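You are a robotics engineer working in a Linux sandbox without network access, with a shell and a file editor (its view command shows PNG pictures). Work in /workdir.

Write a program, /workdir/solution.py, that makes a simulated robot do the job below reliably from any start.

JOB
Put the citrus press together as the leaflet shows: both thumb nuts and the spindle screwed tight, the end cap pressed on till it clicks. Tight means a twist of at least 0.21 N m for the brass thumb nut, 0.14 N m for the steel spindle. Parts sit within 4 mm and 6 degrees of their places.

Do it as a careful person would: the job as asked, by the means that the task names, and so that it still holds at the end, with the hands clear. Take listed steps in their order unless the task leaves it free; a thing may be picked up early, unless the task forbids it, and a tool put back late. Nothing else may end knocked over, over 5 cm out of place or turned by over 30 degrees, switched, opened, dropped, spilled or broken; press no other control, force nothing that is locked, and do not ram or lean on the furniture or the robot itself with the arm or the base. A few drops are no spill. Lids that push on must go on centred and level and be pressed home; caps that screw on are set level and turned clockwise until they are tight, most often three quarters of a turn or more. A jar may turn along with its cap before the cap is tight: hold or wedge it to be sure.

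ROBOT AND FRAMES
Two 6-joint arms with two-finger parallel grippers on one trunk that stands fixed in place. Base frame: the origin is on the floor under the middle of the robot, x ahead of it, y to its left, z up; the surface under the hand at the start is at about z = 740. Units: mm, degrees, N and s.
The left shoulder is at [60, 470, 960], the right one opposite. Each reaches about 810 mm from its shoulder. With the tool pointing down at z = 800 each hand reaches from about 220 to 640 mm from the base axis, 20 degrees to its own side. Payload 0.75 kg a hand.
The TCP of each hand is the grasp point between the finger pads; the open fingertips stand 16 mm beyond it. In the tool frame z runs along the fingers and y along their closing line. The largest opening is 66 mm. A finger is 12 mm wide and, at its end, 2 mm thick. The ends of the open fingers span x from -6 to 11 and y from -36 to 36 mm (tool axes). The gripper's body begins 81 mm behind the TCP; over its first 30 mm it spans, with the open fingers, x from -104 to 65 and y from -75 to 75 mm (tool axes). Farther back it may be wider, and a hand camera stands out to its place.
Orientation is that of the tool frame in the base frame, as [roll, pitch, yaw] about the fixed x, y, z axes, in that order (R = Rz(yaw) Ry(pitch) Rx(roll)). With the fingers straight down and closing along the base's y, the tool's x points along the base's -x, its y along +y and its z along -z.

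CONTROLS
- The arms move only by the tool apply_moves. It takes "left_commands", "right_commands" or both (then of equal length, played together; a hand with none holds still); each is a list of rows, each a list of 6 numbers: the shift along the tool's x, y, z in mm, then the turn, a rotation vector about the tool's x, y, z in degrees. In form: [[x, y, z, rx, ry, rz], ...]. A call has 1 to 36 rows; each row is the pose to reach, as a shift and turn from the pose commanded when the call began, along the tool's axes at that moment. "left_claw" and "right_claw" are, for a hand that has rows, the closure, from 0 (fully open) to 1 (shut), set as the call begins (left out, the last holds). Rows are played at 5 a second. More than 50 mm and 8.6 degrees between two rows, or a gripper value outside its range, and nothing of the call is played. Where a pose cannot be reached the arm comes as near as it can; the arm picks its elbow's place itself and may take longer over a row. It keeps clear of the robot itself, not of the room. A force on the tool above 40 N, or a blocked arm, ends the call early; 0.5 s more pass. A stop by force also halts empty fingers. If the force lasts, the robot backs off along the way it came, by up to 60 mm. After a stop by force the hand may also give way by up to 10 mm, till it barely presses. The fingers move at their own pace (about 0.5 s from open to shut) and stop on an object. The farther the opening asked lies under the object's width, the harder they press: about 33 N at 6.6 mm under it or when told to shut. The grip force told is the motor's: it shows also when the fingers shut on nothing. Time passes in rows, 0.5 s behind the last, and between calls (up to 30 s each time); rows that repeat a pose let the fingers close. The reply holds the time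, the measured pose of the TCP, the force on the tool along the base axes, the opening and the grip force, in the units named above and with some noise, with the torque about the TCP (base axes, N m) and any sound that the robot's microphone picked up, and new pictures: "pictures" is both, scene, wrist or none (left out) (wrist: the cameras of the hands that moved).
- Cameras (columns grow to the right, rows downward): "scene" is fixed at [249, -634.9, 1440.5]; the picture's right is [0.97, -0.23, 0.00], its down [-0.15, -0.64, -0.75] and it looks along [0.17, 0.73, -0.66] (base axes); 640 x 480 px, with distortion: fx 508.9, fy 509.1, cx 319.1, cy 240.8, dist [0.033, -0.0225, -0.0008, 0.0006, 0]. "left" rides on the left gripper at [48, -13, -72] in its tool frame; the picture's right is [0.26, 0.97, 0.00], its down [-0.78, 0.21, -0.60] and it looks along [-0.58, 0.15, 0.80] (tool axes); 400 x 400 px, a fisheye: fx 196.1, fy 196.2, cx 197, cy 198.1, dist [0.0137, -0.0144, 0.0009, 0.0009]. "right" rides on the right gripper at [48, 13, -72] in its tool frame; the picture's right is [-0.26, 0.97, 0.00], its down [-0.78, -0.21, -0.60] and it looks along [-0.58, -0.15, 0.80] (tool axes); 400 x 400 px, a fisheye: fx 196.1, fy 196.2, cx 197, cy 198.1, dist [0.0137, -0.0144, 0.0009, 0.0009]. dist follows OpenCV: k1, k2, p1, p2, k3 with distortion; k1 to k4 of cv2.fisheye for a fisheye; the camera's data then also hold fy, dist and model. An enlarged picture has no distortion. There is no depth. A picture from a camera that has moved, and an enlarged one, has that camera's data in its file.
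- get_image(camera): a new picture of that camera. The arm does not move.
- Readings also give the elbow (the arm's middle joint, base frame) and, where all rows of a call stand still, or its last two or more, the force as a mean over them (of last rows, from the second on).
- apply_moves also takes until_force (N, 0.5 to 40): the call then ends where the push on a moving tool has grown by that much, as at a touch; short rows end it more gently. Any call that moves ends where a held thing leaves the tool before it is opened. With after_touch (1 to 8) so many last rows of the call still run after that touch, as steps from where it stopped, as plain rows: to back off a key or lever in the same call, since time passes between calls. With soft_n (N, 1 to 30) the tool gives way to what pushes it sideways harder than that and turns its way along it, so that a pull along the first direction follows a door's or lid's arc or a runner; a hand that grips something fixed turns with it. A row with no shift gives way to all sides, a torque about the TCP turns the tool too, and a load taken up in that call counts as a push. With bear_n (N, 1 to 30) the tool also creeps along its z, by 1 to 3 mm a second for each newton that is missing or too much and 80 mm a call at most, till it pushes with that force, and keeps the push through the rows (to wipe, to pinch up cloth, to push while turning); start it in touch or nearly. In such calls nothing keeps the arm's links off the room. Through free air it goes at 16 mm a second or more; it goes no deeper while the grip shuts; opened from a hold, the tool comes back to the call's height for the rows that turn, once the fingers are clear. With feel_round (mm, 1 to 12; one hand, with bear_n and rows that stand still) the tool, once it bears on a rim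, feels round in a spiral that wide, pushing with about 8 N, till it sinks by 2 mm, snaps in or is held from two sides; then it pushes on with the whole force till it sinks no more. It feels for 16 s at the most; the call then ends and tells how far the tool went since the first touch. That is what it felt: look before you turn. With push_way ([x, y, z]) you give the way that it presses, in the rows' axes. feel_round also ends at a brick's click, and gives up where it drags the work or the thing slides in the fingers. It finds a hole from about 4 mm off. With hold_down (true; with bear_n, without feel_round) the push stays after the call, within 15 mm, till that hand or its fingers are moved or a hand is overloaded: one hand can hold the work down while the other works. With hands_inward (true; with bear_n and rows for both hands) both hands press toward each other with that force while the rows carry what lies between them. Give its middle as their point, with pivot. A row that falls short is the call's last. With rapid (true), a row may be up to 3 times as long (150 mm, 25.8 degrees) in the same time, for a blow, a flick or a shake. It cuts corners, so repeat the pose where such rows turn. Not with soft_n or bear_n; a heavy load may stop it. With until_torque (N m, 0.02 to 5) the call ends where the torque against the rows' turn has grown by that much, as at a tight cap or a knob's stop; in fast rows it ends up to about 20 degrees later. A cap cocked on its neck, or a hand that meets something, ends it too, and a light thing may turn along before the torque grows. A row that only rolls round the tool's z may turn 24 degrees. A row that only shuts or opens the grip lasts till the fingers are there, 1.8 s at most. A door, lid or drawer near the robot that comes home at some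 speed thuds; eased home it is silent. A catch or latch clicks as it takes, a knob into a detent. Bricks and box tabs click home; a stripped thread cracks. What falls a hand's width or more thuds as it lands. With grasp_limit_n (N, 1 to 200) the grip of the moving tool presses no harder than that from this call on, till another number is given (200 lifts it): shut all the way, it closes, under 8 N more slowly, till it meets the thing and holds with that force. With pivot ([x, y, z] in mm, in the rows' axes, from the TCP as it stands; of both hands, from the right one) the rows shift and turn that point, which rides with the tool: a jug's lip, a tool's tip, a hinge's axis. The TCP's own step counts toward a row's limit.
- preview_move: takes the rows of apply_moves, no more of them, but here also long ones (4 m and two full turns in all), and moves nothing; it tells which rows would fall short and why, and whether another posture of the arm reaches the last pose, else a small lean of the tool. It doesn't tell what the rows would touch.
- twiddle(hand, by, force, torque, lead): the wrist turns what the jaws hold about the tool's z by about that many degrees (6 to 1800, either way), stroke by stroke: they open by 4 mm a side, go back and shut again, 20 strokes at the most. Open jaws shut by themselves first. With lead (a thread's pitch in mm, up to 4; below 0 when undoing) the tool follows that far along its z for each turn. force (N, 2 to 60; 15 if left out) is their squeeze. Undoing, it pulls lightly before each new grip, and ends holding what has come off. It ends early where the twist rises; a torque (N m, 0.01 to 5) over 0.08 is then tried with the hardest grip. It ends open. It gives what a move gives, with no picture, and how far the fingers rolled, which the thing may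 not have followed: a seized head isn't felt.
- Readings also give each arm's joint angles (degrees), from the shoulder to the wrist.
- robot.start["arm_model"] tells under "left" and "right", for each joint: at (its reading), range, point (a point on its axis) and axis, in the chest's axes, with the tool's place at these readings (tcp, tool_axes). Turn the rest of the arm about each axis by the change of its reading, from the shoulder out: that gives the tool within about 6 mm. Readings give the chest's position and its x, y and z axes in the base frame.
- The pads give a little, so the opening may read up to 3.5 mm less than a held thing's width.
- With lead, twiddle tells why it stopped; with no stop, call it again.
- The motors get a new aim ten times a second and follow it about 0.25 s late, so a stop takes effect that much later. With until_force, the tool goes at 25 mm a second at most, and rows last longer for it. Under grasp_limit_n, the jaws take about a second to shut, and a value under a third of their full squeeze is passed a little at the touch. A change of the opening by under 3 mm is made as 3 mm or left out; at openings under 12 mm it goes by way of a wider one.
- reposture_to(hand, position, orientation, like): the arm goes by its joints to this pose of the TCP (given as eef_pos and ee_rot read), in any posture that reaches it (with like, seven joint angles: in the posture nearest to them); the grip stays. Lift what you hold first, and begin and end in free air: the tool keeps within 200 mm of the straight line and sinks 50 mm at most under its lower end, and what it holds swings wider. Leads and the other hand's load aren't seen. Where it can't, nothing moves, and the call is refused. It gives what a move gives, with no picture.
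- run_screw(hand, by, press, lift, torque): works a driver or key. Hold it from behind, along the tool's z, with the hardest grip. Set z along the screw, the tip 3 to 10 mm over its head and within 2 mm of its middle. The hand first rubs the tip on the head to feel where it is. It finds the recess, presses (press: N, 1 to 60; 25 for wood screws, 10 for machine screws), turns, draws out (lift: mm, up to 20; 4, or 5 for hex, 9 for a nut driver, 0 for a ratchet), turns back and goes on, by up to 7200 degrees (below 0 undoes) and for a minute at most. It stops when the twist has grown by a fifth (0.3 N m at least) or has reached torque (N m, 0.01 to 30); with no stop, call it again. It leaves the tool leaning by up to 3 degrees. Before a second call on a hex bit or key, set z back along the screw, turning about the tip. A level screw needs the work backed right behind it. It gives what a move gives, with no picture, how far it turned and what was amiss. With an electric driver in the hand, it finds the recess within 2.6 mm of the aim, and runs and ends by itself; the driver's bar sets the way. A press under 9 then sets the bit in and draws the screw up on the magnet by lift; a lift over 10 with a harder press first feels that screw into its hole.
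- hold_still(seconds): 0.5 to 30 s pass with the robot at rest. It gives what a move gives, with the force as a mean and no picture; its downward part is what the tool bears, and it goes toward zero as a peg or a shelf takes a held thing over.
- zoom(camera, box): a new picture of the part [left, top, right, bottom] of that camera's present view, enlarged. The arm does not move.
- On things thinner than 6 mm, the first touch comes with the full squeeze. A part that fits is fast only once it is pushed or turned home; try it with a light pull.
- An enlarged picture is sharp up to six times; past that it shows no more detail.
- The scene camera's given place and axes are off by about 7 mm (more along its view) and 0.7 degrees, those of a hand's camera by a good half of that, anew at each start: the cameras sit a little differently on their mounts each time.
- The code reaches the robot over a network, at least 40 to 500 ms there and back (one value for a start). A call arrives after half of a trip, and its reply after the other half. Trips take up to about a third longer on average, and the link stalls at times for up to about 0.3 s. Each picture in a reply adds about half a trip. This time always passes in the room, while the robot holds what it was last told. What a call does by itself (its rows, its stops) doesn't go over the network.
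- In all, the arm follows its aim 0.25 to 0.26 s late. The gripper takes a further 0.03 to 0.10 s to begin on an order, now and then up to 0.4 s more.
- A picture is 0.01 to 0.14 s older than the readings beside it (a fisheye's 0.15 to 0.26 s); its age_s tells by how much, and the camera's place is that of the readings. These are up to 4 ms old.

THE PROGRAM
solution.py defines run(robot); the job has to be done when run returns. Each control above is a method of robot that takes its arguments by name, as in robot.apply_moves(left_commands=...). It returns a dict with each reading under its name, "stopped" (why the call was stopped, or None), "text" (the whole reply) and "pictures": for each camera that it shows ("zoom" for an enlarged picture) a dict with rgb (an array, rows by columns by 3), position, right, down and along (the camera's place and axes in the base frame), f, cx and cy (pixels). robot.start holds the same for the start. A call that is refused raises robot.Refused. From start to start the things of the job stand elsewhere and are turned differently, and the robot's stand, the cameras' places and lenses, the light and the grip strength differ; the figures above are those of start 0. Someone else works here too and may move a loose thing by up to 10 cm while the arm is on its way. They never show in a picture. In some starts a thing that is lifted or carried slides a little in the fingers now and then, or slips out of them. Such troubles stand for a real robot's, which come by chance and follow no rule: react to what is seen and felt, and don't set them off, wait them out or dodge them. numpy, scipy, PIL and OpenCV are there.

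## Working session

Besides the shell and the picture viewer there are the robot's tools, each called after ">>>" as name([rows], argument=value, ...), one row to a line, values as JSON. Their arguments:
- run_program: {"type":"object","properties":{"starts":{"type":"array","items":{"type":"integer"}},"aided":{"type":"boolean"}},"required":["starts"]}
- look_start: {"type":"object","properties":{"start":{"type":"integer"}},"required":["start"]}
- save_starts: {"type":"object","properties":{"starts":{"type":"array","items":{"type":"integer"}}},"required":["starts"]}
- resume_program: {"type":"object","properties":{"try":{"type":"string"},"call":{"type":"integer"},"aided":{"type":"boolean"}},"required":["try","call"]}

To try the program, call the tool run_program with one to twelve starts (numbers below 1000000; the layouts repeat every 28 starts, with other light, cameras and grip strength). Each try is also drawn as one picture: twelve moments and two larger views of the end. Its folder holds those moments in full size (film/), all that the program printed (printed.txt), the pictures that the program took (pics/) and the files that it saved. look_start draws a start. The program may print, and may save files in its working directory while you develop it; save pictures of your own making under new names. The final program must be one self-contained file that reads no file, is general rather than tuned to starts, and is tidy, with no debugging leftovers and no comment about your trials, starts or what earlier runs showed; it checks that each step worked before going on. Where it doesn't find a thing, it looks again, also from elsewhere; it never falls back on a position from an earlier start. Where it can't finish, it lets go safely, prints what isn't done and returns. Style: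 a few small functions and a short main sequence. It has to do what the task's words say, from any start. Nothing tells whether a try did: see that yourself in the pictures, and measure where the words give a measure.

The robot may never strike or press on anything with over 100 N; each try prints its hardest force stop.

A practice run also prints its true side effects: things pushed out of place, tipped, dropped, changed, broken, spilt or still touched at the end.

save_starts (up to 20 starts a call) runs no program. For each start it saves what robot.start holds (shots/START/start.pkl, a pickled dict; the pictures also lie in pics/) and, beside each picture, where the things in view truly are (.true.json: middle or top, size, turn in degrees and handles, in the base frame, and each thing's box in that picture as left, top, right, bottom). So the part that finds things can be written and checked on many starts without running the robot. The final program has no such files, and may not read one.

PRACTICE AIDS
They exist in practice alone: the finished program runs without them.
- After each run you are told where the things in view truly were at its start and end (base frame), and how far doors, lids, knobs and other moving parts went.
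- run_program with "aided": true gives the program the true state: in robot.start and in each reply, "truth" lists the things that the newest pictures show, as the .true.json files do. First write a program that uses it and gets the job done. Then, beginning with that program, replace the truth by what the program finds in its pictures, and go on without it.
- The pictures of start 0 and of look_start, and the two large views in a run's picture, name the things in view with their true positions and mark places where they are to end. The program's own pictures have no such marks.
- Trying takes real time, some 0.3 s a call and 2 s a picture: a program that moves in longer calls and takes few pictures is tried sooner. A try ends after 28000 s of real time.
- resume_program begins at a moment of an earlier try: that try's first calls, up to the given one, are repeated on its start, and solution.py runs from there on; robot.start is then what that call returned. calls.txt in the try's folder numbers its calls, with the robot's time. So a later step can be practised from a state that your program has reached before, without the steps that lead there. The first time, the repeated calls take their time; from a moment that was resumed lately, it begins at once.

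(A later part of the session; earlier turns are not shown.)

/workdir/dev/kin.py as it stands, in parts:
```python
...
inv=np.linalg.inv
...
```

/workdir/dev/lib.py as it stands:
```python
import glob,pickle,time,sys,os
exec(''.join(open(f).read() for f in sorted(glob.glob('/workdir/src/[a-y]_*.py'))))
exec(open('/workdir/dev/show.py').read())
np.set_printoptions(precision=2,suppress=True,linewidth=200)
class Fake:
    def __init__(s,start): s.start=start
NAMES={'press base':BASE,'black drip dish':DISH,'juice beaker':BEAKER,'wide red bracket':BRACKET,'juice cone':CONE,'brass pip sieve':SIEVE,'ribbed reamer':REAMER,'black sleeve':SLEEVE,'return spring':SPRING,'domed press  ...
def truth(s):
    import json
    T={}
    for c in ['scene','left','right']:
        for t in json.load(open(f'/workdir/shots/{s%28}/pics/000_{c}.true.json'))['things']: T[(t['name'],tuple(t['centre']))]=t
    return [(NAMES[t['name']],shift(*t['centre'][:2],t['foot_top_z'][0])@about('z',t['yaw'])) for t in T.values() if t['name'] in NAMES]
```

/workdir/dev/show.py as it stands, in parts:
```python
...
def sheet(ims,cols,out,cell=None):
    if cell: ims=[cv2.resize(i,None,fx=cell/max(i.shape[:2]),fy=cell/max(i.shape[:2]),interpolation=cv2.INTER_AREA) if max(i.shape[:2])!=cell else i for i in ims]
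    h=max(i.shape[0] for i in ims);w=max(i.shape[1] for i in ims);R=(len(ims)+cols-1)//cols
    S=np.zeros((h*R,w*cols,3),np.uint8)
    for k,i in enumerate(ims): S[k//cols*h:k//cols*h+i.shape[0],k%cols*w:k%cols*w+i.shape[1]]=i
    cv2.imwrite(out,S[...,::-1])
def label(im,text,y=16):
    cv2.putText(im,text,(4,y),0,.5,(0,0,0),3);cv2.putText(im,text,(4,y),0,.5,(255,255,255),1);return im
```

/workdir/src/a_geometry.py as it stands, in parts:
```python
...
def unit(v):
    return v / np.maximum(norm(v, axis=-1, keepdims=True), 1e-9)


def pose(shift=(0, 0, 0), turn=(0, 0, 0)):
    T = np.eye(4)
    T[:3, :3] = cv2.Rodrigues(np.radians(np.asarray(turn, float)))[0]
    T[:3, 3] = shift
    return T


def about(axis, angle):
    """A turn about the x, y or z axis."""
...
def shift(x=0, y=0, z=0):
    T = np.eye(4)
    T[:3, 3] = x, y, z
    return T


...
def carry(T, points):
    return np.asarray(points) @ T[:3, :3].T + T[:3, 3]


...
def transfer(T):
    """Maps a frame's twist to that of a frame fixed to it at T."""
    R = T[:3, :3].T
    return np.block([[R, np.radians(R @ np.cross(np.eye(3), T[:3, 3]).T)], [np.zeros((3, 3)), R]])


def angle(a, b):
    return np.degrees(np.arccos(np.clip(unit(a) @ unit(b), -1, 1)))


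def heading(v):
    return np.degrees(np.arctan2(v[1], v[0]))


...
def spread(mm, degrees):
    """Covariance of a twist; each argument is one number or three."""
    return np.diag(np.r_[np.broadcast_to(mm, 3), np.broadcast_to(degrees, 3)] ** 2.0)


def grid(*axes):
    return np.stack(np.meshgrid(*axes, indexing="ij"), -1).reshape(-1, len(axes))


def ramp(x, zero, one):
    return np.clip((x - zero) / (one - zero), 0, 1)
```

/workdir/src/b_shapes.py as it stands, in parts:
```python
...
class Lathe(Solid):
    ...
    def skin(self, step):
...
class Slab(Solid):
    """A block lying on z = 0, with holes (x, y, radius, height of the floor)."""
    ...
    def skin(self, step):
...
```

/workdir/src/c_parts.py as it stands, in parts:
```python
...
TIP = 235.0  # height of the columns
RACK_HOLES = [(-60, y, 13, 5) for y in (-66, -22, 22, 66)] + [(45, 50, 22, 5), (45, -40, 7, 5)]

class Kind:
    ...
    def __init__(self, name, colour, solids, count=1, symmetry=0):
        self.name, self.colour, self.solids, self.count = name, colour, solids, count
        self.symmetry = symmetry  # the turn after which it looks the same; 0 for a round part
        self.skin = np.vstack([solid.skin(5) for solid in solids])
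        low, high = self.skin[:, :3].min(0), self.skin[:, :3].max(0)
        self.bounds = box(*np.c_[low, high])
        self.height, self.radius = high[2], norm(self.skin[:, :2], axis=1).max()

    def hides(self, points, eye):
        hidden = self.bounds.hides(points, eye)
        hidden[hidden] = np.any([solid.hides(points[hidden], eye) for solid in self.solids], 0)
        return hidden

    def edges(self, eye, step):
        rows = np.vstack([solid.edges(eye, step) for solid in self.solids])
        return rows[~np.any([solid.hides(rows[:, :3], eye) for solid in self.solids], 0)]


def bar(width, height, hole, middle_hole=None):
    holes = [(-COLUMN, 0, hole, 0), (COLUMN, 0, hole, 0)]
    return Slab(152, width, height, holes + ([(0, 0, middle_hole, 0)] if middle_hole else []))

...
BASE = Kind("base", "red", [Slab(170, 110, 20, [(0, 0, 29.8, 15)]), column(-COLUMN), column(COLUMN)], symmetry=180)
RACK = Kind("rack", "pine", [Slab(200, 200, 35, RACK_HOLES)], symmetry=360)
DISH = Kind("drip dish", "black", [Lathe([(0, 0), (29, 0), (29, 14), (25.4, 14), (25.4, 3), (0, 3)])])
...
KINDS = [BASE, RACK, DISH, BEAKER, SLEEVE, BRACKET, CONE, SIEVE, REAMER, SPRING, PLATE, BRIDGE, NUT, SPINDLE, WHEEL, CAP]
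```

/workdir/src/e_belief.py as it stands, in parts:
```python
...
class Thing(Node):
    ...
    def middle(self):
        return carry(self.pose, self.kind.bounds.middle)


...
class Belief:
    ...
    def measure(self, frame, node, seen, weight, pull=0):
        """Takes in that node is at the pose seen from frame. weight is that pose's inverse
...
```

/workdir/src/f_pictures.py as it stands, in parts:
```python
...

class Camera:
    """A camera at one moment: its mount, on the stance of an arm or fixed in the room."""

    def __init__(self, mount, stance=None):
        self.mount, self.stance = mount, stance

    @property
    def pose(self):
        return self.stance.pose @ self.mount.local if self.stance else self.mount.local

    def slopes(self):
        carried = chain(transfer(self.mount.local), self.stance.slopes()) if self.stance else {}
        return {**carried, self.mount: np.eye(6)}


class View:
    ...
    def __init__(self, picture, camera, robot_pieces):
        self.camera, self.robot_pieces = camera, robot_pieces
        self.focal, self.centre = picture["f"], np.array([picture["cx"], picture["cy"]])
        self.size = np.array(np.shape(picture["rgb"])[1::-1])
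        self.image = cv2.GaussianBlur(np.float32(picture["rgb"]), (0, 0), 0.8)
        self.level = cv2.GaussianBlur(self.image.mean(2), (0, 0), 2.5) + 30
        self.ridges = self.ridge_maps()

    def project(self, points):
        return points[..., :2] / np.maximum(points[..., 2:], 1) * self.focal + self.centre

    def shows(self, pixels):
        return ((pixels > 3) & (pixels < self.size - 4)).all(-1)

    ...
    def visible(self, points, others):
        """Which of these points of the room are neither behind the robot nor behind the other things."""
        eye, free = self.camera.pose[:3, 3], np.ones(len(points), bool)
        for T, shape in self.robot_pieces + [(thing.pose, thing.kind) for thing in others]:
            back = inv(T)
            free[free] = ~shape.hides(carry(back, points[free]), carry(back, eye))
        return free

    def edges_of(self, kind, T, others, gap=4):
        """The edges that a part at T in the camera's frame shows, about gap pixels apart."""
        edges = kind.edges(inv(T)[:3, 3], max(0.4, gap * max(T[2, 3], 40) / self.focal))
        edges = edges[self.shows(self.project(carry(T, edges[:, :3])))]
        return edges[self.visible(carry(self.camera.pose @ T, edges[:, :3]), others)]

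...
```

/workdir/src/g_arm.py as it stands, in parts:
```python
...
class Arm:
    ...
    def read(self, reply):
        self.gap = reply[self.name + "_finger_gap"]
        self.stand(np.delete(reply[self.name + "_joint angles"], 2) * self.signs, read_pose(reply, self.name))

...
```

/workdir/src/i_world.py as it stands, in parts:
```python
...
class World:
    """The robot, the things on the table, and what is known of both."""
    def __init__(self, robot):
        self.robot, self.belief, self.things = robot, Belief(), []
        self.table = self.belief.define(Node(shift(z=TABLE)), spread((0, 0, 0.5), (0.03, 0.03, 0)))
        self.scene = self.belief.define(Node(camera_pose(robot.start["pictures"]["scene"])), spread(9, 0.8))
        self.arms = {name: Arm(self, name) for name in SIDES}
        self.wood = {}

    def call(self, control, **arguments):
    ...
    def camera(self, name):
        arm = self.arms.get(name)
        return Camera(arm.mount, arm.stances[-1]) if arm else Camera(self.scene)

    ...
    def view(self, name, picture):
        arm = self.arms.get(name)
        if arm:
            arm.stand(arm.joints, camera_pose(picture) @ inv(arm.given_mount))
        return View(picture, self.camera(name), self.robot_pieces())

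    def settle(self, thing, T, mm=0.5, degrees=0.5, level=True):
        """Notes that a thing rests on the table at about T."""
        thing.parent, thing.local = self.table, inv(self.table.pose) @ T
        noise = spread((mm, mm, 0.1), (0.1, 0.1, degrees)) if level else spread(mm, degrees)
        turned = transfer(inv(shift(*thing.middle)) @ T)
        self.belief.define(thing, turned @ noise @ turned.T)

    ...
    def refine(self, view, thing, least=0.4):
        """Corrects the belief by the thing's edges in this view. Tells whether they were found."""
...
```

View /workdir/v/a.png

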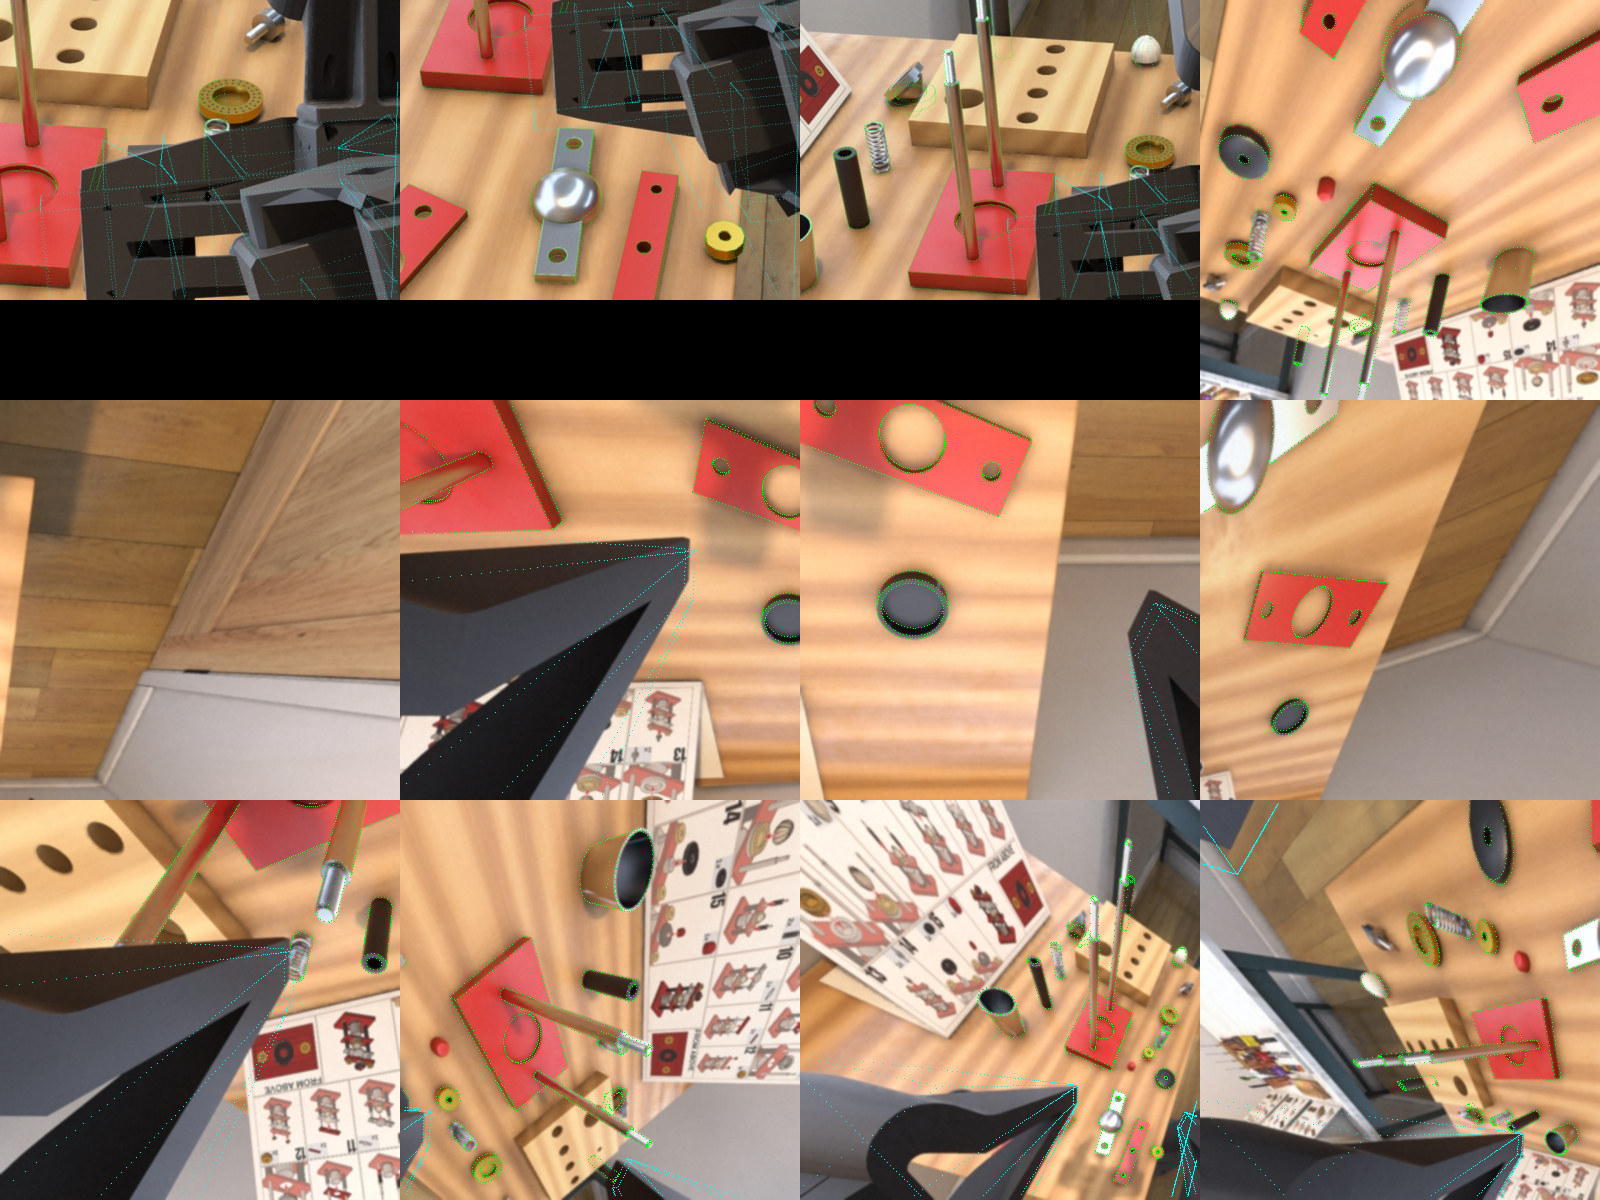

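```bash
cd /workdir; cat > dev/calib.py <<'E'
def boot(v,base):
    best=None
    for a in range(-8,9,2):
        C=v.camera.pose;M=inv(C)@base.pose
        sight=unit(M[:3,3]);M=pose(turn=sight*a)@M
        X=transfer(M);D=X@spread(10,(4,4,1.5))@X.T
        for rep in range(2):
            s=fit(v,BASE,M,D,[])
            if s is None: break
            M=s.pose;D=X@spread(10,1)@X.T
        if s and (best is None or s.found>best.found): best=s
    return best
def calibrated(path,S,skip=(CONE,)):
    start,L=pickle.load(open(path,'rb'));w=World(Fake(start));seen=set();V=[]
    for k,T in truth(S):
        if k not in skip: t=Thing(k);w.things.append(t);w.settle(t,T,.4,.4)
    base=[t for t in w.things if t.kind is BASE][0]
    for name,k,cmd,r in L:
        if name=='zoom':
            v=w.view(k['camera'],r['pictures']['zoom']);v.name=k['camera'];V.append(v)
            if k['camera'] not in seen:
                s=boot(v,base)
                if s is None or s.found<.5 or s.count<200: continue
                w.belief.measure(v.camera,base,s.pose,s.weight);seen.add(k['camera'])
            for t in sorted(w.things,key=lambda t:-t.kind.radius): w.refine(v,t,.5)
        elif name!='get_image':
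            for a in w.arms.values(): a.read(r)
    return w,V
def ortho(v,z,x0,x1,y0,y1,res):
    xs,ys=np.arange(x1,x0,-res),np.arange(y1,y0,-res)
    u=v.project(carry(inv(v.camera.pose),grid(xs,ys,[z]))).reshape(len(xs),len(ys),2)
    return cv2.remap(v.image,np.float32(u),None,cv2.INTER_LINEAR),v.shows(u)
E
cat > /tmp/a.py <<'E'
exec(open('/workdir/dev/lib.py').read());exec(open('/workdir/dev/calib.py').read())
for S in (3,8):
    w,V=calibrated(f'runs/008_start{S}/log.pkl',S);pickle.dump((w,V),open(f'/tmp/cal{S}.pkl','wb'))
E
python3 /tmp/a.py; cat > /tmp/b.py <<'E'
exec(open('/workdir/dev/lib.py').read());exec(open('/workdir/dev/calib.py').read())
out=[]
for S in (3,8):
    w,V=pickle.load(open(f'/tmp/cal{S}.pkl','rb'))
    for z,b,res in((740,(100,1000,-650,650),1300/780),(775,(350,700,-500,-50),450/780)):
        A=[];
        for v in V:
            im,ok=ortho(v,z,*b,res);im[~ok]=np.nan
            if ok.mean()>.02: A.append(im[...].astype(np.float16))
        out.append(np.uint8(np.nan_to_num(np.nanmedian(np.float32(A),0))))
sheet(out,2,'v/a.png')
E
python3 /tmp/b.py 2>/dev/null
```

```text
(no output)
```

View /workdir/v/a.png

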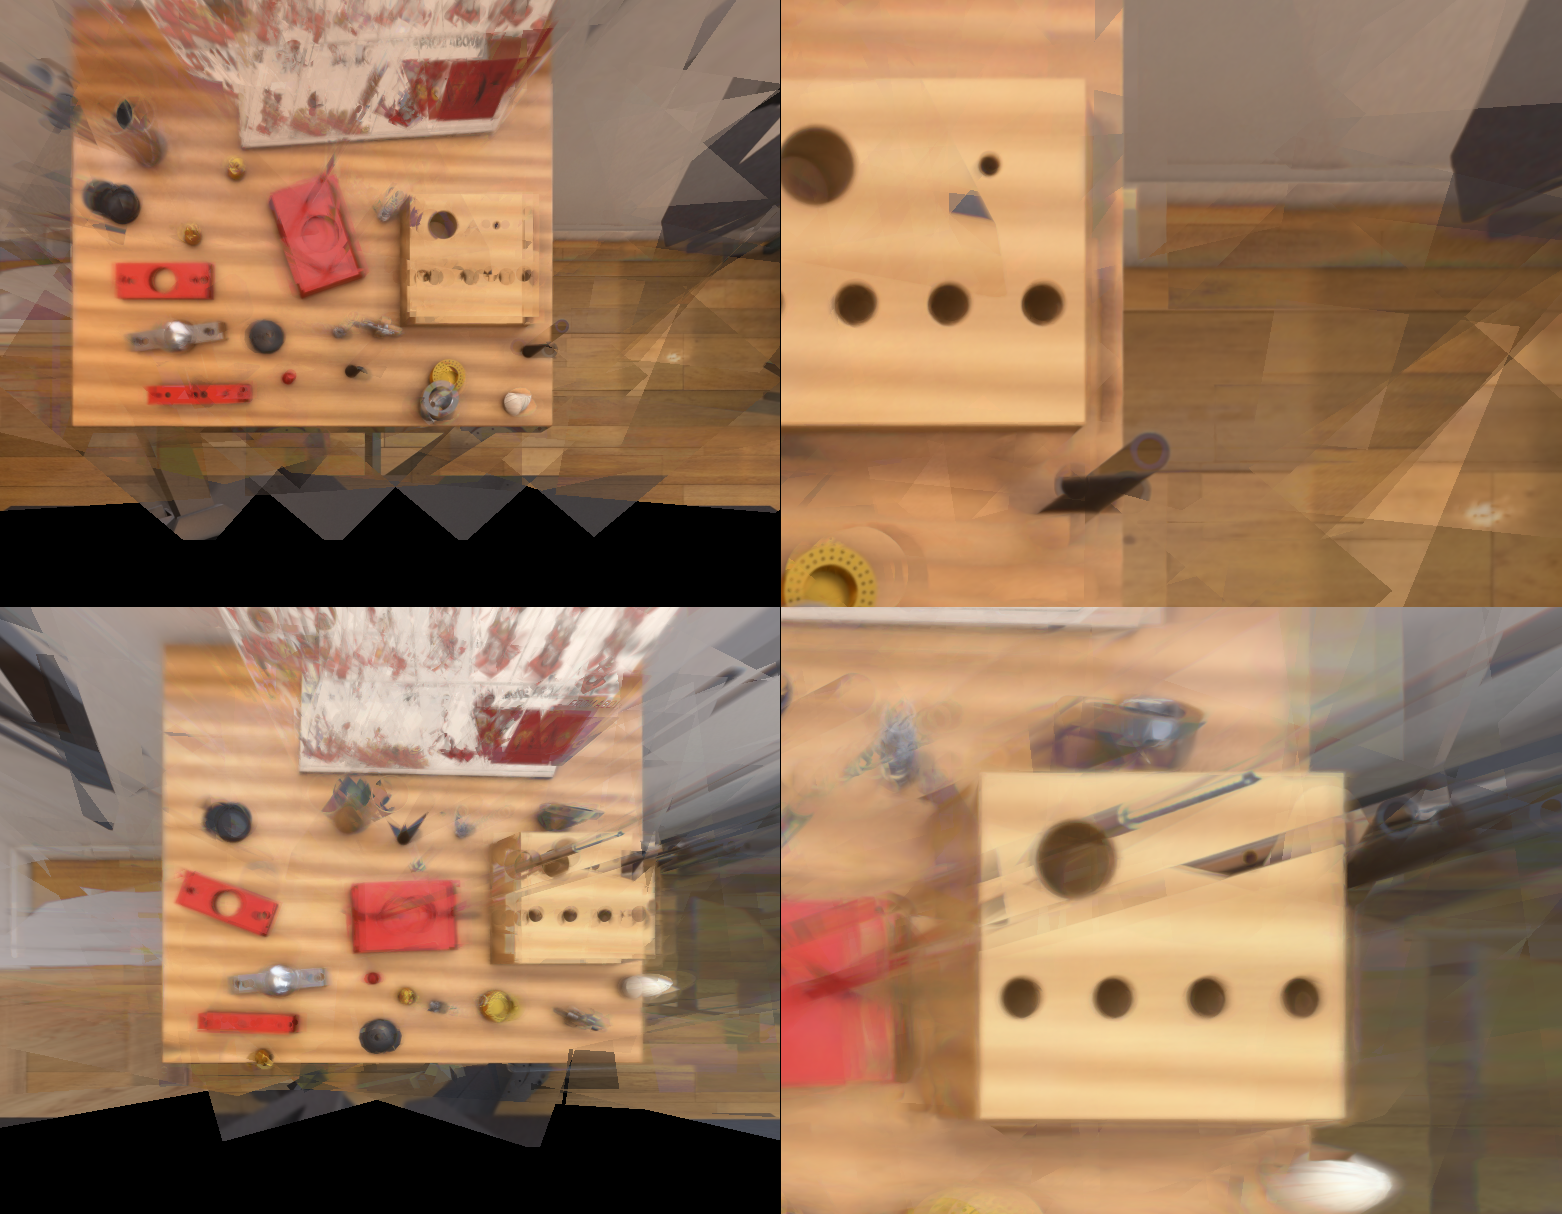

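```bash
cd /workdir; python3 - <<'E'
s=open('src/c_parts.py').read()
s=s.replace("[(-60, y, 13, 5) for y in (-66, -22, 22, 66)] + [(45, 50, 22, 5), (45, -40, 7, 5)]","[(-30, y, 11.8, 5) for y in (-81, -27, 27, 81)] + [(50, 50, 22.8, 5), (50, -50, 6.3, 5)]").replace("Slab(200, 200, 35","Slab(200, 210, 35")
open('src/c_parts.py','w').write(s)
E
cat > /tmp/b.py <<'E'
exec(open('/workdir/dev/lib.py').read());exec(open('/workdir/dev/calib.py').read())
D={}
for S,rk,tb in ((3,(554.5,-120.5),(300,700,-260,520)),(8,(504.7,-270.1),(250,700,-410,370))):
    w,V=pickle.load(open(f'/tmp/cal{S}.pkl','rb'))
    t=Thing(RACK);w.things.append(t);w.settle(t,shift(*rk,740))
    G=grid(np.arange(tb[0],tb[1],6.),np.arange(tb[2],tb[3],6.),[740]);G=G[np.all([norm(G[:,:2]-t.middle[:2],axis=1)>t.kind.radius+3 for t in w.things],0)]
    def px(v,P,others):
        u=v.project(carry(inv(v.camera.pose),P));ok=v.shows(u);ok[ok]=v.visible(P[ok],others);u=u[ok].astype(int)
        c=v.image[u[:,1],u[:,0]]+8;return np.c_[np.log(c[:,0]/c[:,1]),np.log(c[:,2]/c[:,1]),np.log(c.mean(1))]
    for cam in('scene','left','right'):
        vs=[v for v in V if v.name==cam][1:];W=[px(v,G,w.things) for v in vs];ref=np.median(np.vstack(W),0)
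        print(S,cam,ref,'tile sd',np.std([np.median(a,0) for a in W if len(a)>200],0))
        D.setdefault('table',[]).extend(a[::5]-ref for a in W)
        for v in vs:
            for t in w.things:
                k=t.kind.skin;eye=carry(inv(t.pose),v.camera.pose[:3,3])
                if unit(eye)[2]<.6: continue
                k=k[(unit(eye-k[:,:3])*k[:,3:]).sum(1)>.3];k=k[~t.kind.hides(k[:,:3],eye)]
                D.setdefault(t.kind.name,[]).append(px(v,carry(t.pose,k[:,:3]),[o for o in w.things if o is not t])-ref)
ims=[]
for n,a in D.items():
    a=np.vstack(a)
    if n in('bracket','spring0'): continue
    im=np.zeros((260,520,3),np.uint8)
    for o,(j,lo,hi) in enumerate(((1,-1.5,1.1),(2,-2,.6))):
        H=np.histogram2d(a[:,j],a[:,0],[np.linspace(lo,hi,131),np.linspace(-1,1.6,131)])[0][::-1]
        im[:,o*260:o*260+260]=cv2.resize(np.uint8(255*(H/H.max())**.4),(260,260),interpolation=0)[...,None]
        for g in np.arange(-2,2,.5):
            c=(255,0,0) if g==0 else (0,0,120)
            if -1<g<1.6: im[::3,o*260+int((g+1)*100)]=c
            if lo<g<hi: im[int((hi-g)*100),o*260:o*260+260:3]=c
    ims.append(label(im,n))
sheet(ims,3,'v/a.png')
E
python3 /tmp/b.py
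```

```text
3 scene [ 0.3  -0.34  5.08] tile sd [0.01 0.02 0.05]
3 left [ 0.34 -0.38  5.01] tile sd [0.01 0.03 0.06]
3 right [ 0.35 -0.41  5.12] tile sd [0.01 0.03 0.04]
8 scene [ 0.22 -0.27  5.21] tile sd [0.02 0.04 0.03]
8 left [ 0.26 -0.31  5.2 ] tile sd [0.01 0.02 0.05]
8 right [ 0.27 -0.33  5.13] tile sd [0.01 0.04 0.05]
```

View /workdir/v/a.png

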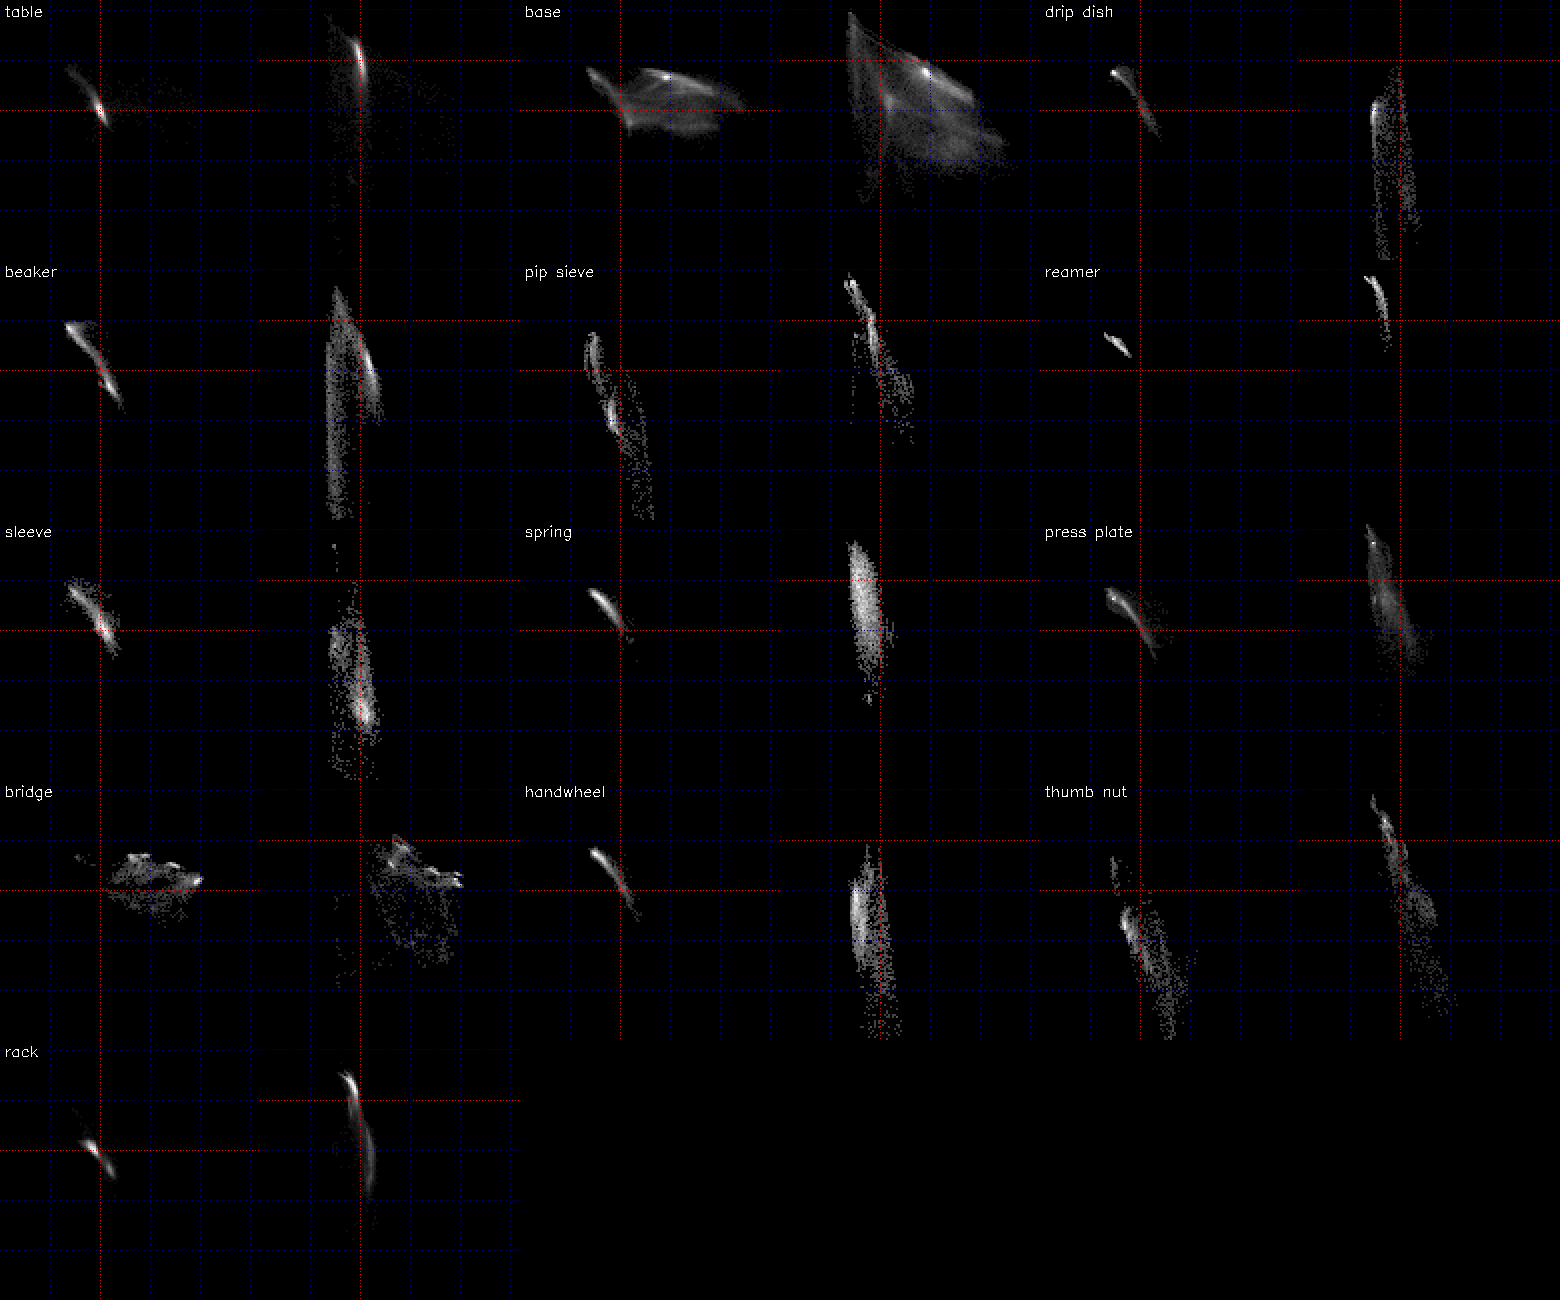

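```bash
cd /workdir; python3 - <<'E'
s=open('src/c_parts.py').read()
s=s.replace('''        self.height, self.radius = high[2], norm(self.skin[:, :2], axis=1).max()
''','''        self.height, self.radius = high[2], norm(self.skin[:, :2], axis=1).max()

    def rests(self):
        """The poses in which it may lie on z = 0, its middle over the origin; the upright one first."""
        upright = [np.eye(4)]
        if self.symmetry:
            return upright
        outline = np.vstack([self.solids[0].outline * [sign, 1] for sign in (1, -1)])
        hull, lying = ConvexHull(outline), []
        for (a, b), (nr, nz, offset) in zip(outline[hull.simplices], hull.equations):
            if nr > -1e-6 and nz > -0.99 and norm(a - b) > 12:
                T = shift(z=-offset) @ about("y", 90 + heading((nr, nz)))
                lying.append(shift(-carry(T, self.bounds.middle)[0]) @ T)
        return upright + lying
''')
open('src/c_parts.py','w').write(s)
s=open('src/f_pictures.py').read()
s=s.replace('''class Camera:''','''def tints(rgb):
    """Per pixel: red and blue against green, and brightness, as logarithms."""
    r, g, b = np.moveaxis(np.float32(rgb) + 8, -1, 0)
    return np.log(np.stack([r / g, b / g, (r + g + b) / 3], -1))


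def wood_tint(picture):
    pixels = tints(picture["rgb"]).reshape(-1, 3)
    red, blue, _ = pixels.T
    wood = pixels[(red - blue > 0.3) & (abs(red + 0.7 * blue) < 0.2)]
    return np.median(wood[wood[:, 2] > np.percentile(wood[:, 2], 40)], 0)


def likeness(colour, tint):
    """From 0 to 1: how well tints, taken relative to the table's, go with a part's colour."""
    red, blue, bright = np.moveaxis(tint, -1, 0)
    redness = red + 0.7 * blue
    grey = ramp(blue - red, 0.18, 0.4) * ramp(abs(redness), 0.25, 0.15)
    return {"red": ramp(redness, 0.12, 0.28),
            "brass": ramp(-redness, 0.09, 0.2),
            "pine": ramp(-redness, 0, 0.05) * ramp(blue - red, 0.45, 0.3),
            "black": np.maximum(grey * ramp(bright, 0, -0.4), ramp(bright, -0.8, -1.1) * ramp(redness, 0.25, 0.15)),
            "white": ramp(blue - red, 0.15, 0.35) * ramp(bright, -0.3, 0),
            "steel": grey}[colour]


class Camera:''').replace('''    def __init__(self, mount, stance=None):
        self.mount, self.stance = mount, stance
''','''    def __init__(self, mount, wood, stance=None):
        self.mount, self.wood, self.stance = mount, wood, stance
''').replace('''    def edges_of(''','''    def tints_at(self, points, others):
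        """The tints at points of the room, and whether they are in plain sight."""
        C = self.camera.pose
        rays = np.c_[(grid(*[np.arange(4, n + 8, 8) for n in self.size]) - self.centre) / self.focal]
        rays = np.c_[rays, np.ones(len(rays))] @ C[:3, :3].T
        ends = C[:3, 3] + rays * ((TABLE - C[2, 3]) / np.minimum(rays[:, 2], -0.1))[:, None]
        free = self.visible(ends, others).reshape(-1, len(np.arange(4, self.size[1] + 8, 8)))
        pixels = self.project(carry(inv(C), points))
        x, y = np.clip(pixels + 0.5, 0, self.size - 1).astype(int).T
        return tints(self.image[y, x]) - self.camera.wood, self.shows(pixels) & free[x // 8, y // 8]

    def edges_of(''')
open('src/f_pictures.py','w').write(s)
s=open('src/i_world.py').read()
s=s.replace("        self.wood = {}\n","        self.wood = {name: wood_tint(picture) for name, picture in robot.start[\"pictures\"].items()}\n")
s=s.replace("Camera(arm.mount, arm.stances[-1]) if arm else Camera(self.scene)","Camera(arm.mount, self.wood[name], arm.stances[-1]) if arm else Camera(self.scene, self.wood[name])")
open('src/i_world.py','w').write(s)
E
python3 - <<'E'
exec(open('/workdir/dev/lib.py').read())
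for s in (3,8,0,1,2,4,5,6,7,9,10,11,12,13,14):
    st=pickle.load(open(f'/workdir/shots/{s}/start.pkl','rb'))
    print(s,[wood_tint(p) for p in st['pictures'].values()])
for k in KINDS: print(k.name,[(round(angle(T[:3,2],UP)),round(T[2,3],1),round(carry(T,k.skin[:,:3])[:,2].min(),1)) for T in k.rests()])
E
```

```text
3 [array([ 0.28, -0.33,  4.85], dtype=float32), array([ 0.28, -0.35,  5.26], dtype=float32), array([ 0.31, -0.34,  5.05], dtype=float32)]
8 [array([ 0.23, -0.3 ,  5.17], dtype=float32), array([ 0.22, -0.3 ,  5.18], dtype=float32), array([ 0.26, -0.31,  5.25], dtype=float32)]
0 [array([ 0.27, -0.3 ,  5.17], dtype=float32), array([ 0.25, -0.28,  5.21], dtype=float32), array([ 0.24, -0.28,  5.25], dtype=float32)]
1 [array([ 0.27, -0.36,  5.16], dtype=float32), array([ 0.23, -0.34,  5.14], dtype=float32), array([ 0.3 , -0.37,  5.12], dtype=float32)]
2 [array([ 0.32, -0.45,  5.  ], dtype=float32), array([ 0.26, -0.37,  5.15], dtype=float32), array([ 0.3 , -0.38,  5.12], dtype=float32)]
4 [array([ 0.26, -0.33,  4.98], dtype=float32), array([ 0.26, -0.33,  5.04], dtype=float32), array([ 0.26, -0.34,  5.29], dtype=float32)]
5 [array([ 0.32, -0.4 ,  5.  ], dtype=float32), array([ 0.26, -0.37,  5.13], dtype=float32), array([ 0.3 , -0.41,  5.16], dtype=float32)]
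6 [array([ 0.24, -0.33,  4.92], dtype=float32), array([ 0.24, -0.32,  5.21], dtype=float32), array([ 0.31, -0.35,  5.14], dtype=float32)]
7 [array([ 0.3 , -0.34,  4.97], dtype=float32), array([ 0.23, -0.32,  5.1 ], dtype=float32), array([ 0.31, -0.34,  5.05], dtype=float32)]
9 [array([ 0.25, -0.3 ,  5.13], dtype=float32), array([ 0.24, -0.28,  5.23], dtype=float32), array([ 0.28, -0.3 ,  5.13], dtype=float32)]
10 [array([ 0.25, -0.29,  5.13], dtype=float32), array([ 0.24, -0.3 ,  5.24], dtype=float32), array([ 0.24, -0.31,  5.26], dtype=float32)]
11 [array([ 0.27, -0.31,  5.16], dtype=float32), array([ 0.24, -0.32,  5.25], dtype=float32), array([ 0.23, -0.3 ,  5.23], dtype=float32)]
12 [array([ 0.34, -0.38,  5.05], dtype=float32), array([ 0.31, -0.38,  5.14], dtype=float32), array([ 0.34, -0.39,  5.06], dtype=float32)]
13 [array([ 0.27, -0.35,  4.86], dtype=float32), array([ 0.29, -0.37,  5.06], dtype=float32), array([ 0.3 , -0.36,  5.17], dtype=float32)]
14 [array([ 0.25, -0.33,  4.97], dtype=float32), array([ 0.27, -0.32,  5.21], dtype=float32), array([ 0.26, -0.32,  5.29], dtype=float32)]
base [(0, np.float64(0.0), np.float64(0.0))]
rack [(0, np.float64(0.0), np.float64(0.0))]
drip dish [(0, np.float64(0.0), np.float64(0.0)), (90, np.float64(29.0), np.float64(0.1)), (180, np.float64(14.0), np.float64(-0.0))]
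beaker [(0, np.float64(0.0), np.float64(0.0)), (180, np.float64(60.0), np.float64(0.0)), (85, np.float64(22.4), np.float64(0.1))]
sleeve [(0, np.float64(0.0), np.float64(0.0)), (90, np.float64(11.0), np.float64(0.3)), (180, np.float64(85.0), np.float64(0.0))]
bracket [(0, np.float64(0.0), np.float64(0.0))]
juice cone [(0, np.float64(0.0), np.float64(0.0)), (42, np.float64(4.6), np.float64(0.8)), (180, np.float64(29.0), np.float64(-0.0))]
pip sieve [(0, np.float64(0.0), np.float64(0.0)), (180, np.float64(16.0), np.float64(-0.0)), (35, np.float64(9.7), np.float64(1.5))]
reamer [(0, np.float64(0.0), np.float64(0.0))]
spring [(0, np.float64(0.0), np.float64(0.0)), (90, np.float64(9.8), np.float64(0.3)), (180, np.float64(55.0), np.float64(0.0))]
press plate [(0, np.float64(0.0), np.float64(0.0))]
bridge [(0, np.float64(0.0), np.float64(0.0))]
thumb nut [(0, np.float64(0.0), np.float64(0.0)), (180, np.float64(15.0), np.float64(-0.0))]
spindle [(0, np.float64(0.0), np.float64(0.0)), (90, np.float64(13.0), np.float64(0.2)), (108, np.float64(25.9), np.float64(0.9)), (73, np.float64(4.6), np.float64(0.8))]
handwheel [(0, np.float64(0.0), np.float64(0.0)), (180, np.float64(11.5), np.float64(-0.0))]
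end cap [(0, np.float64(0.0), np.float64(0.0)), (180, np.float64(17.0), np.float64(0.0)), (90, np.float64(10.0), np.float64(0.3))]
```

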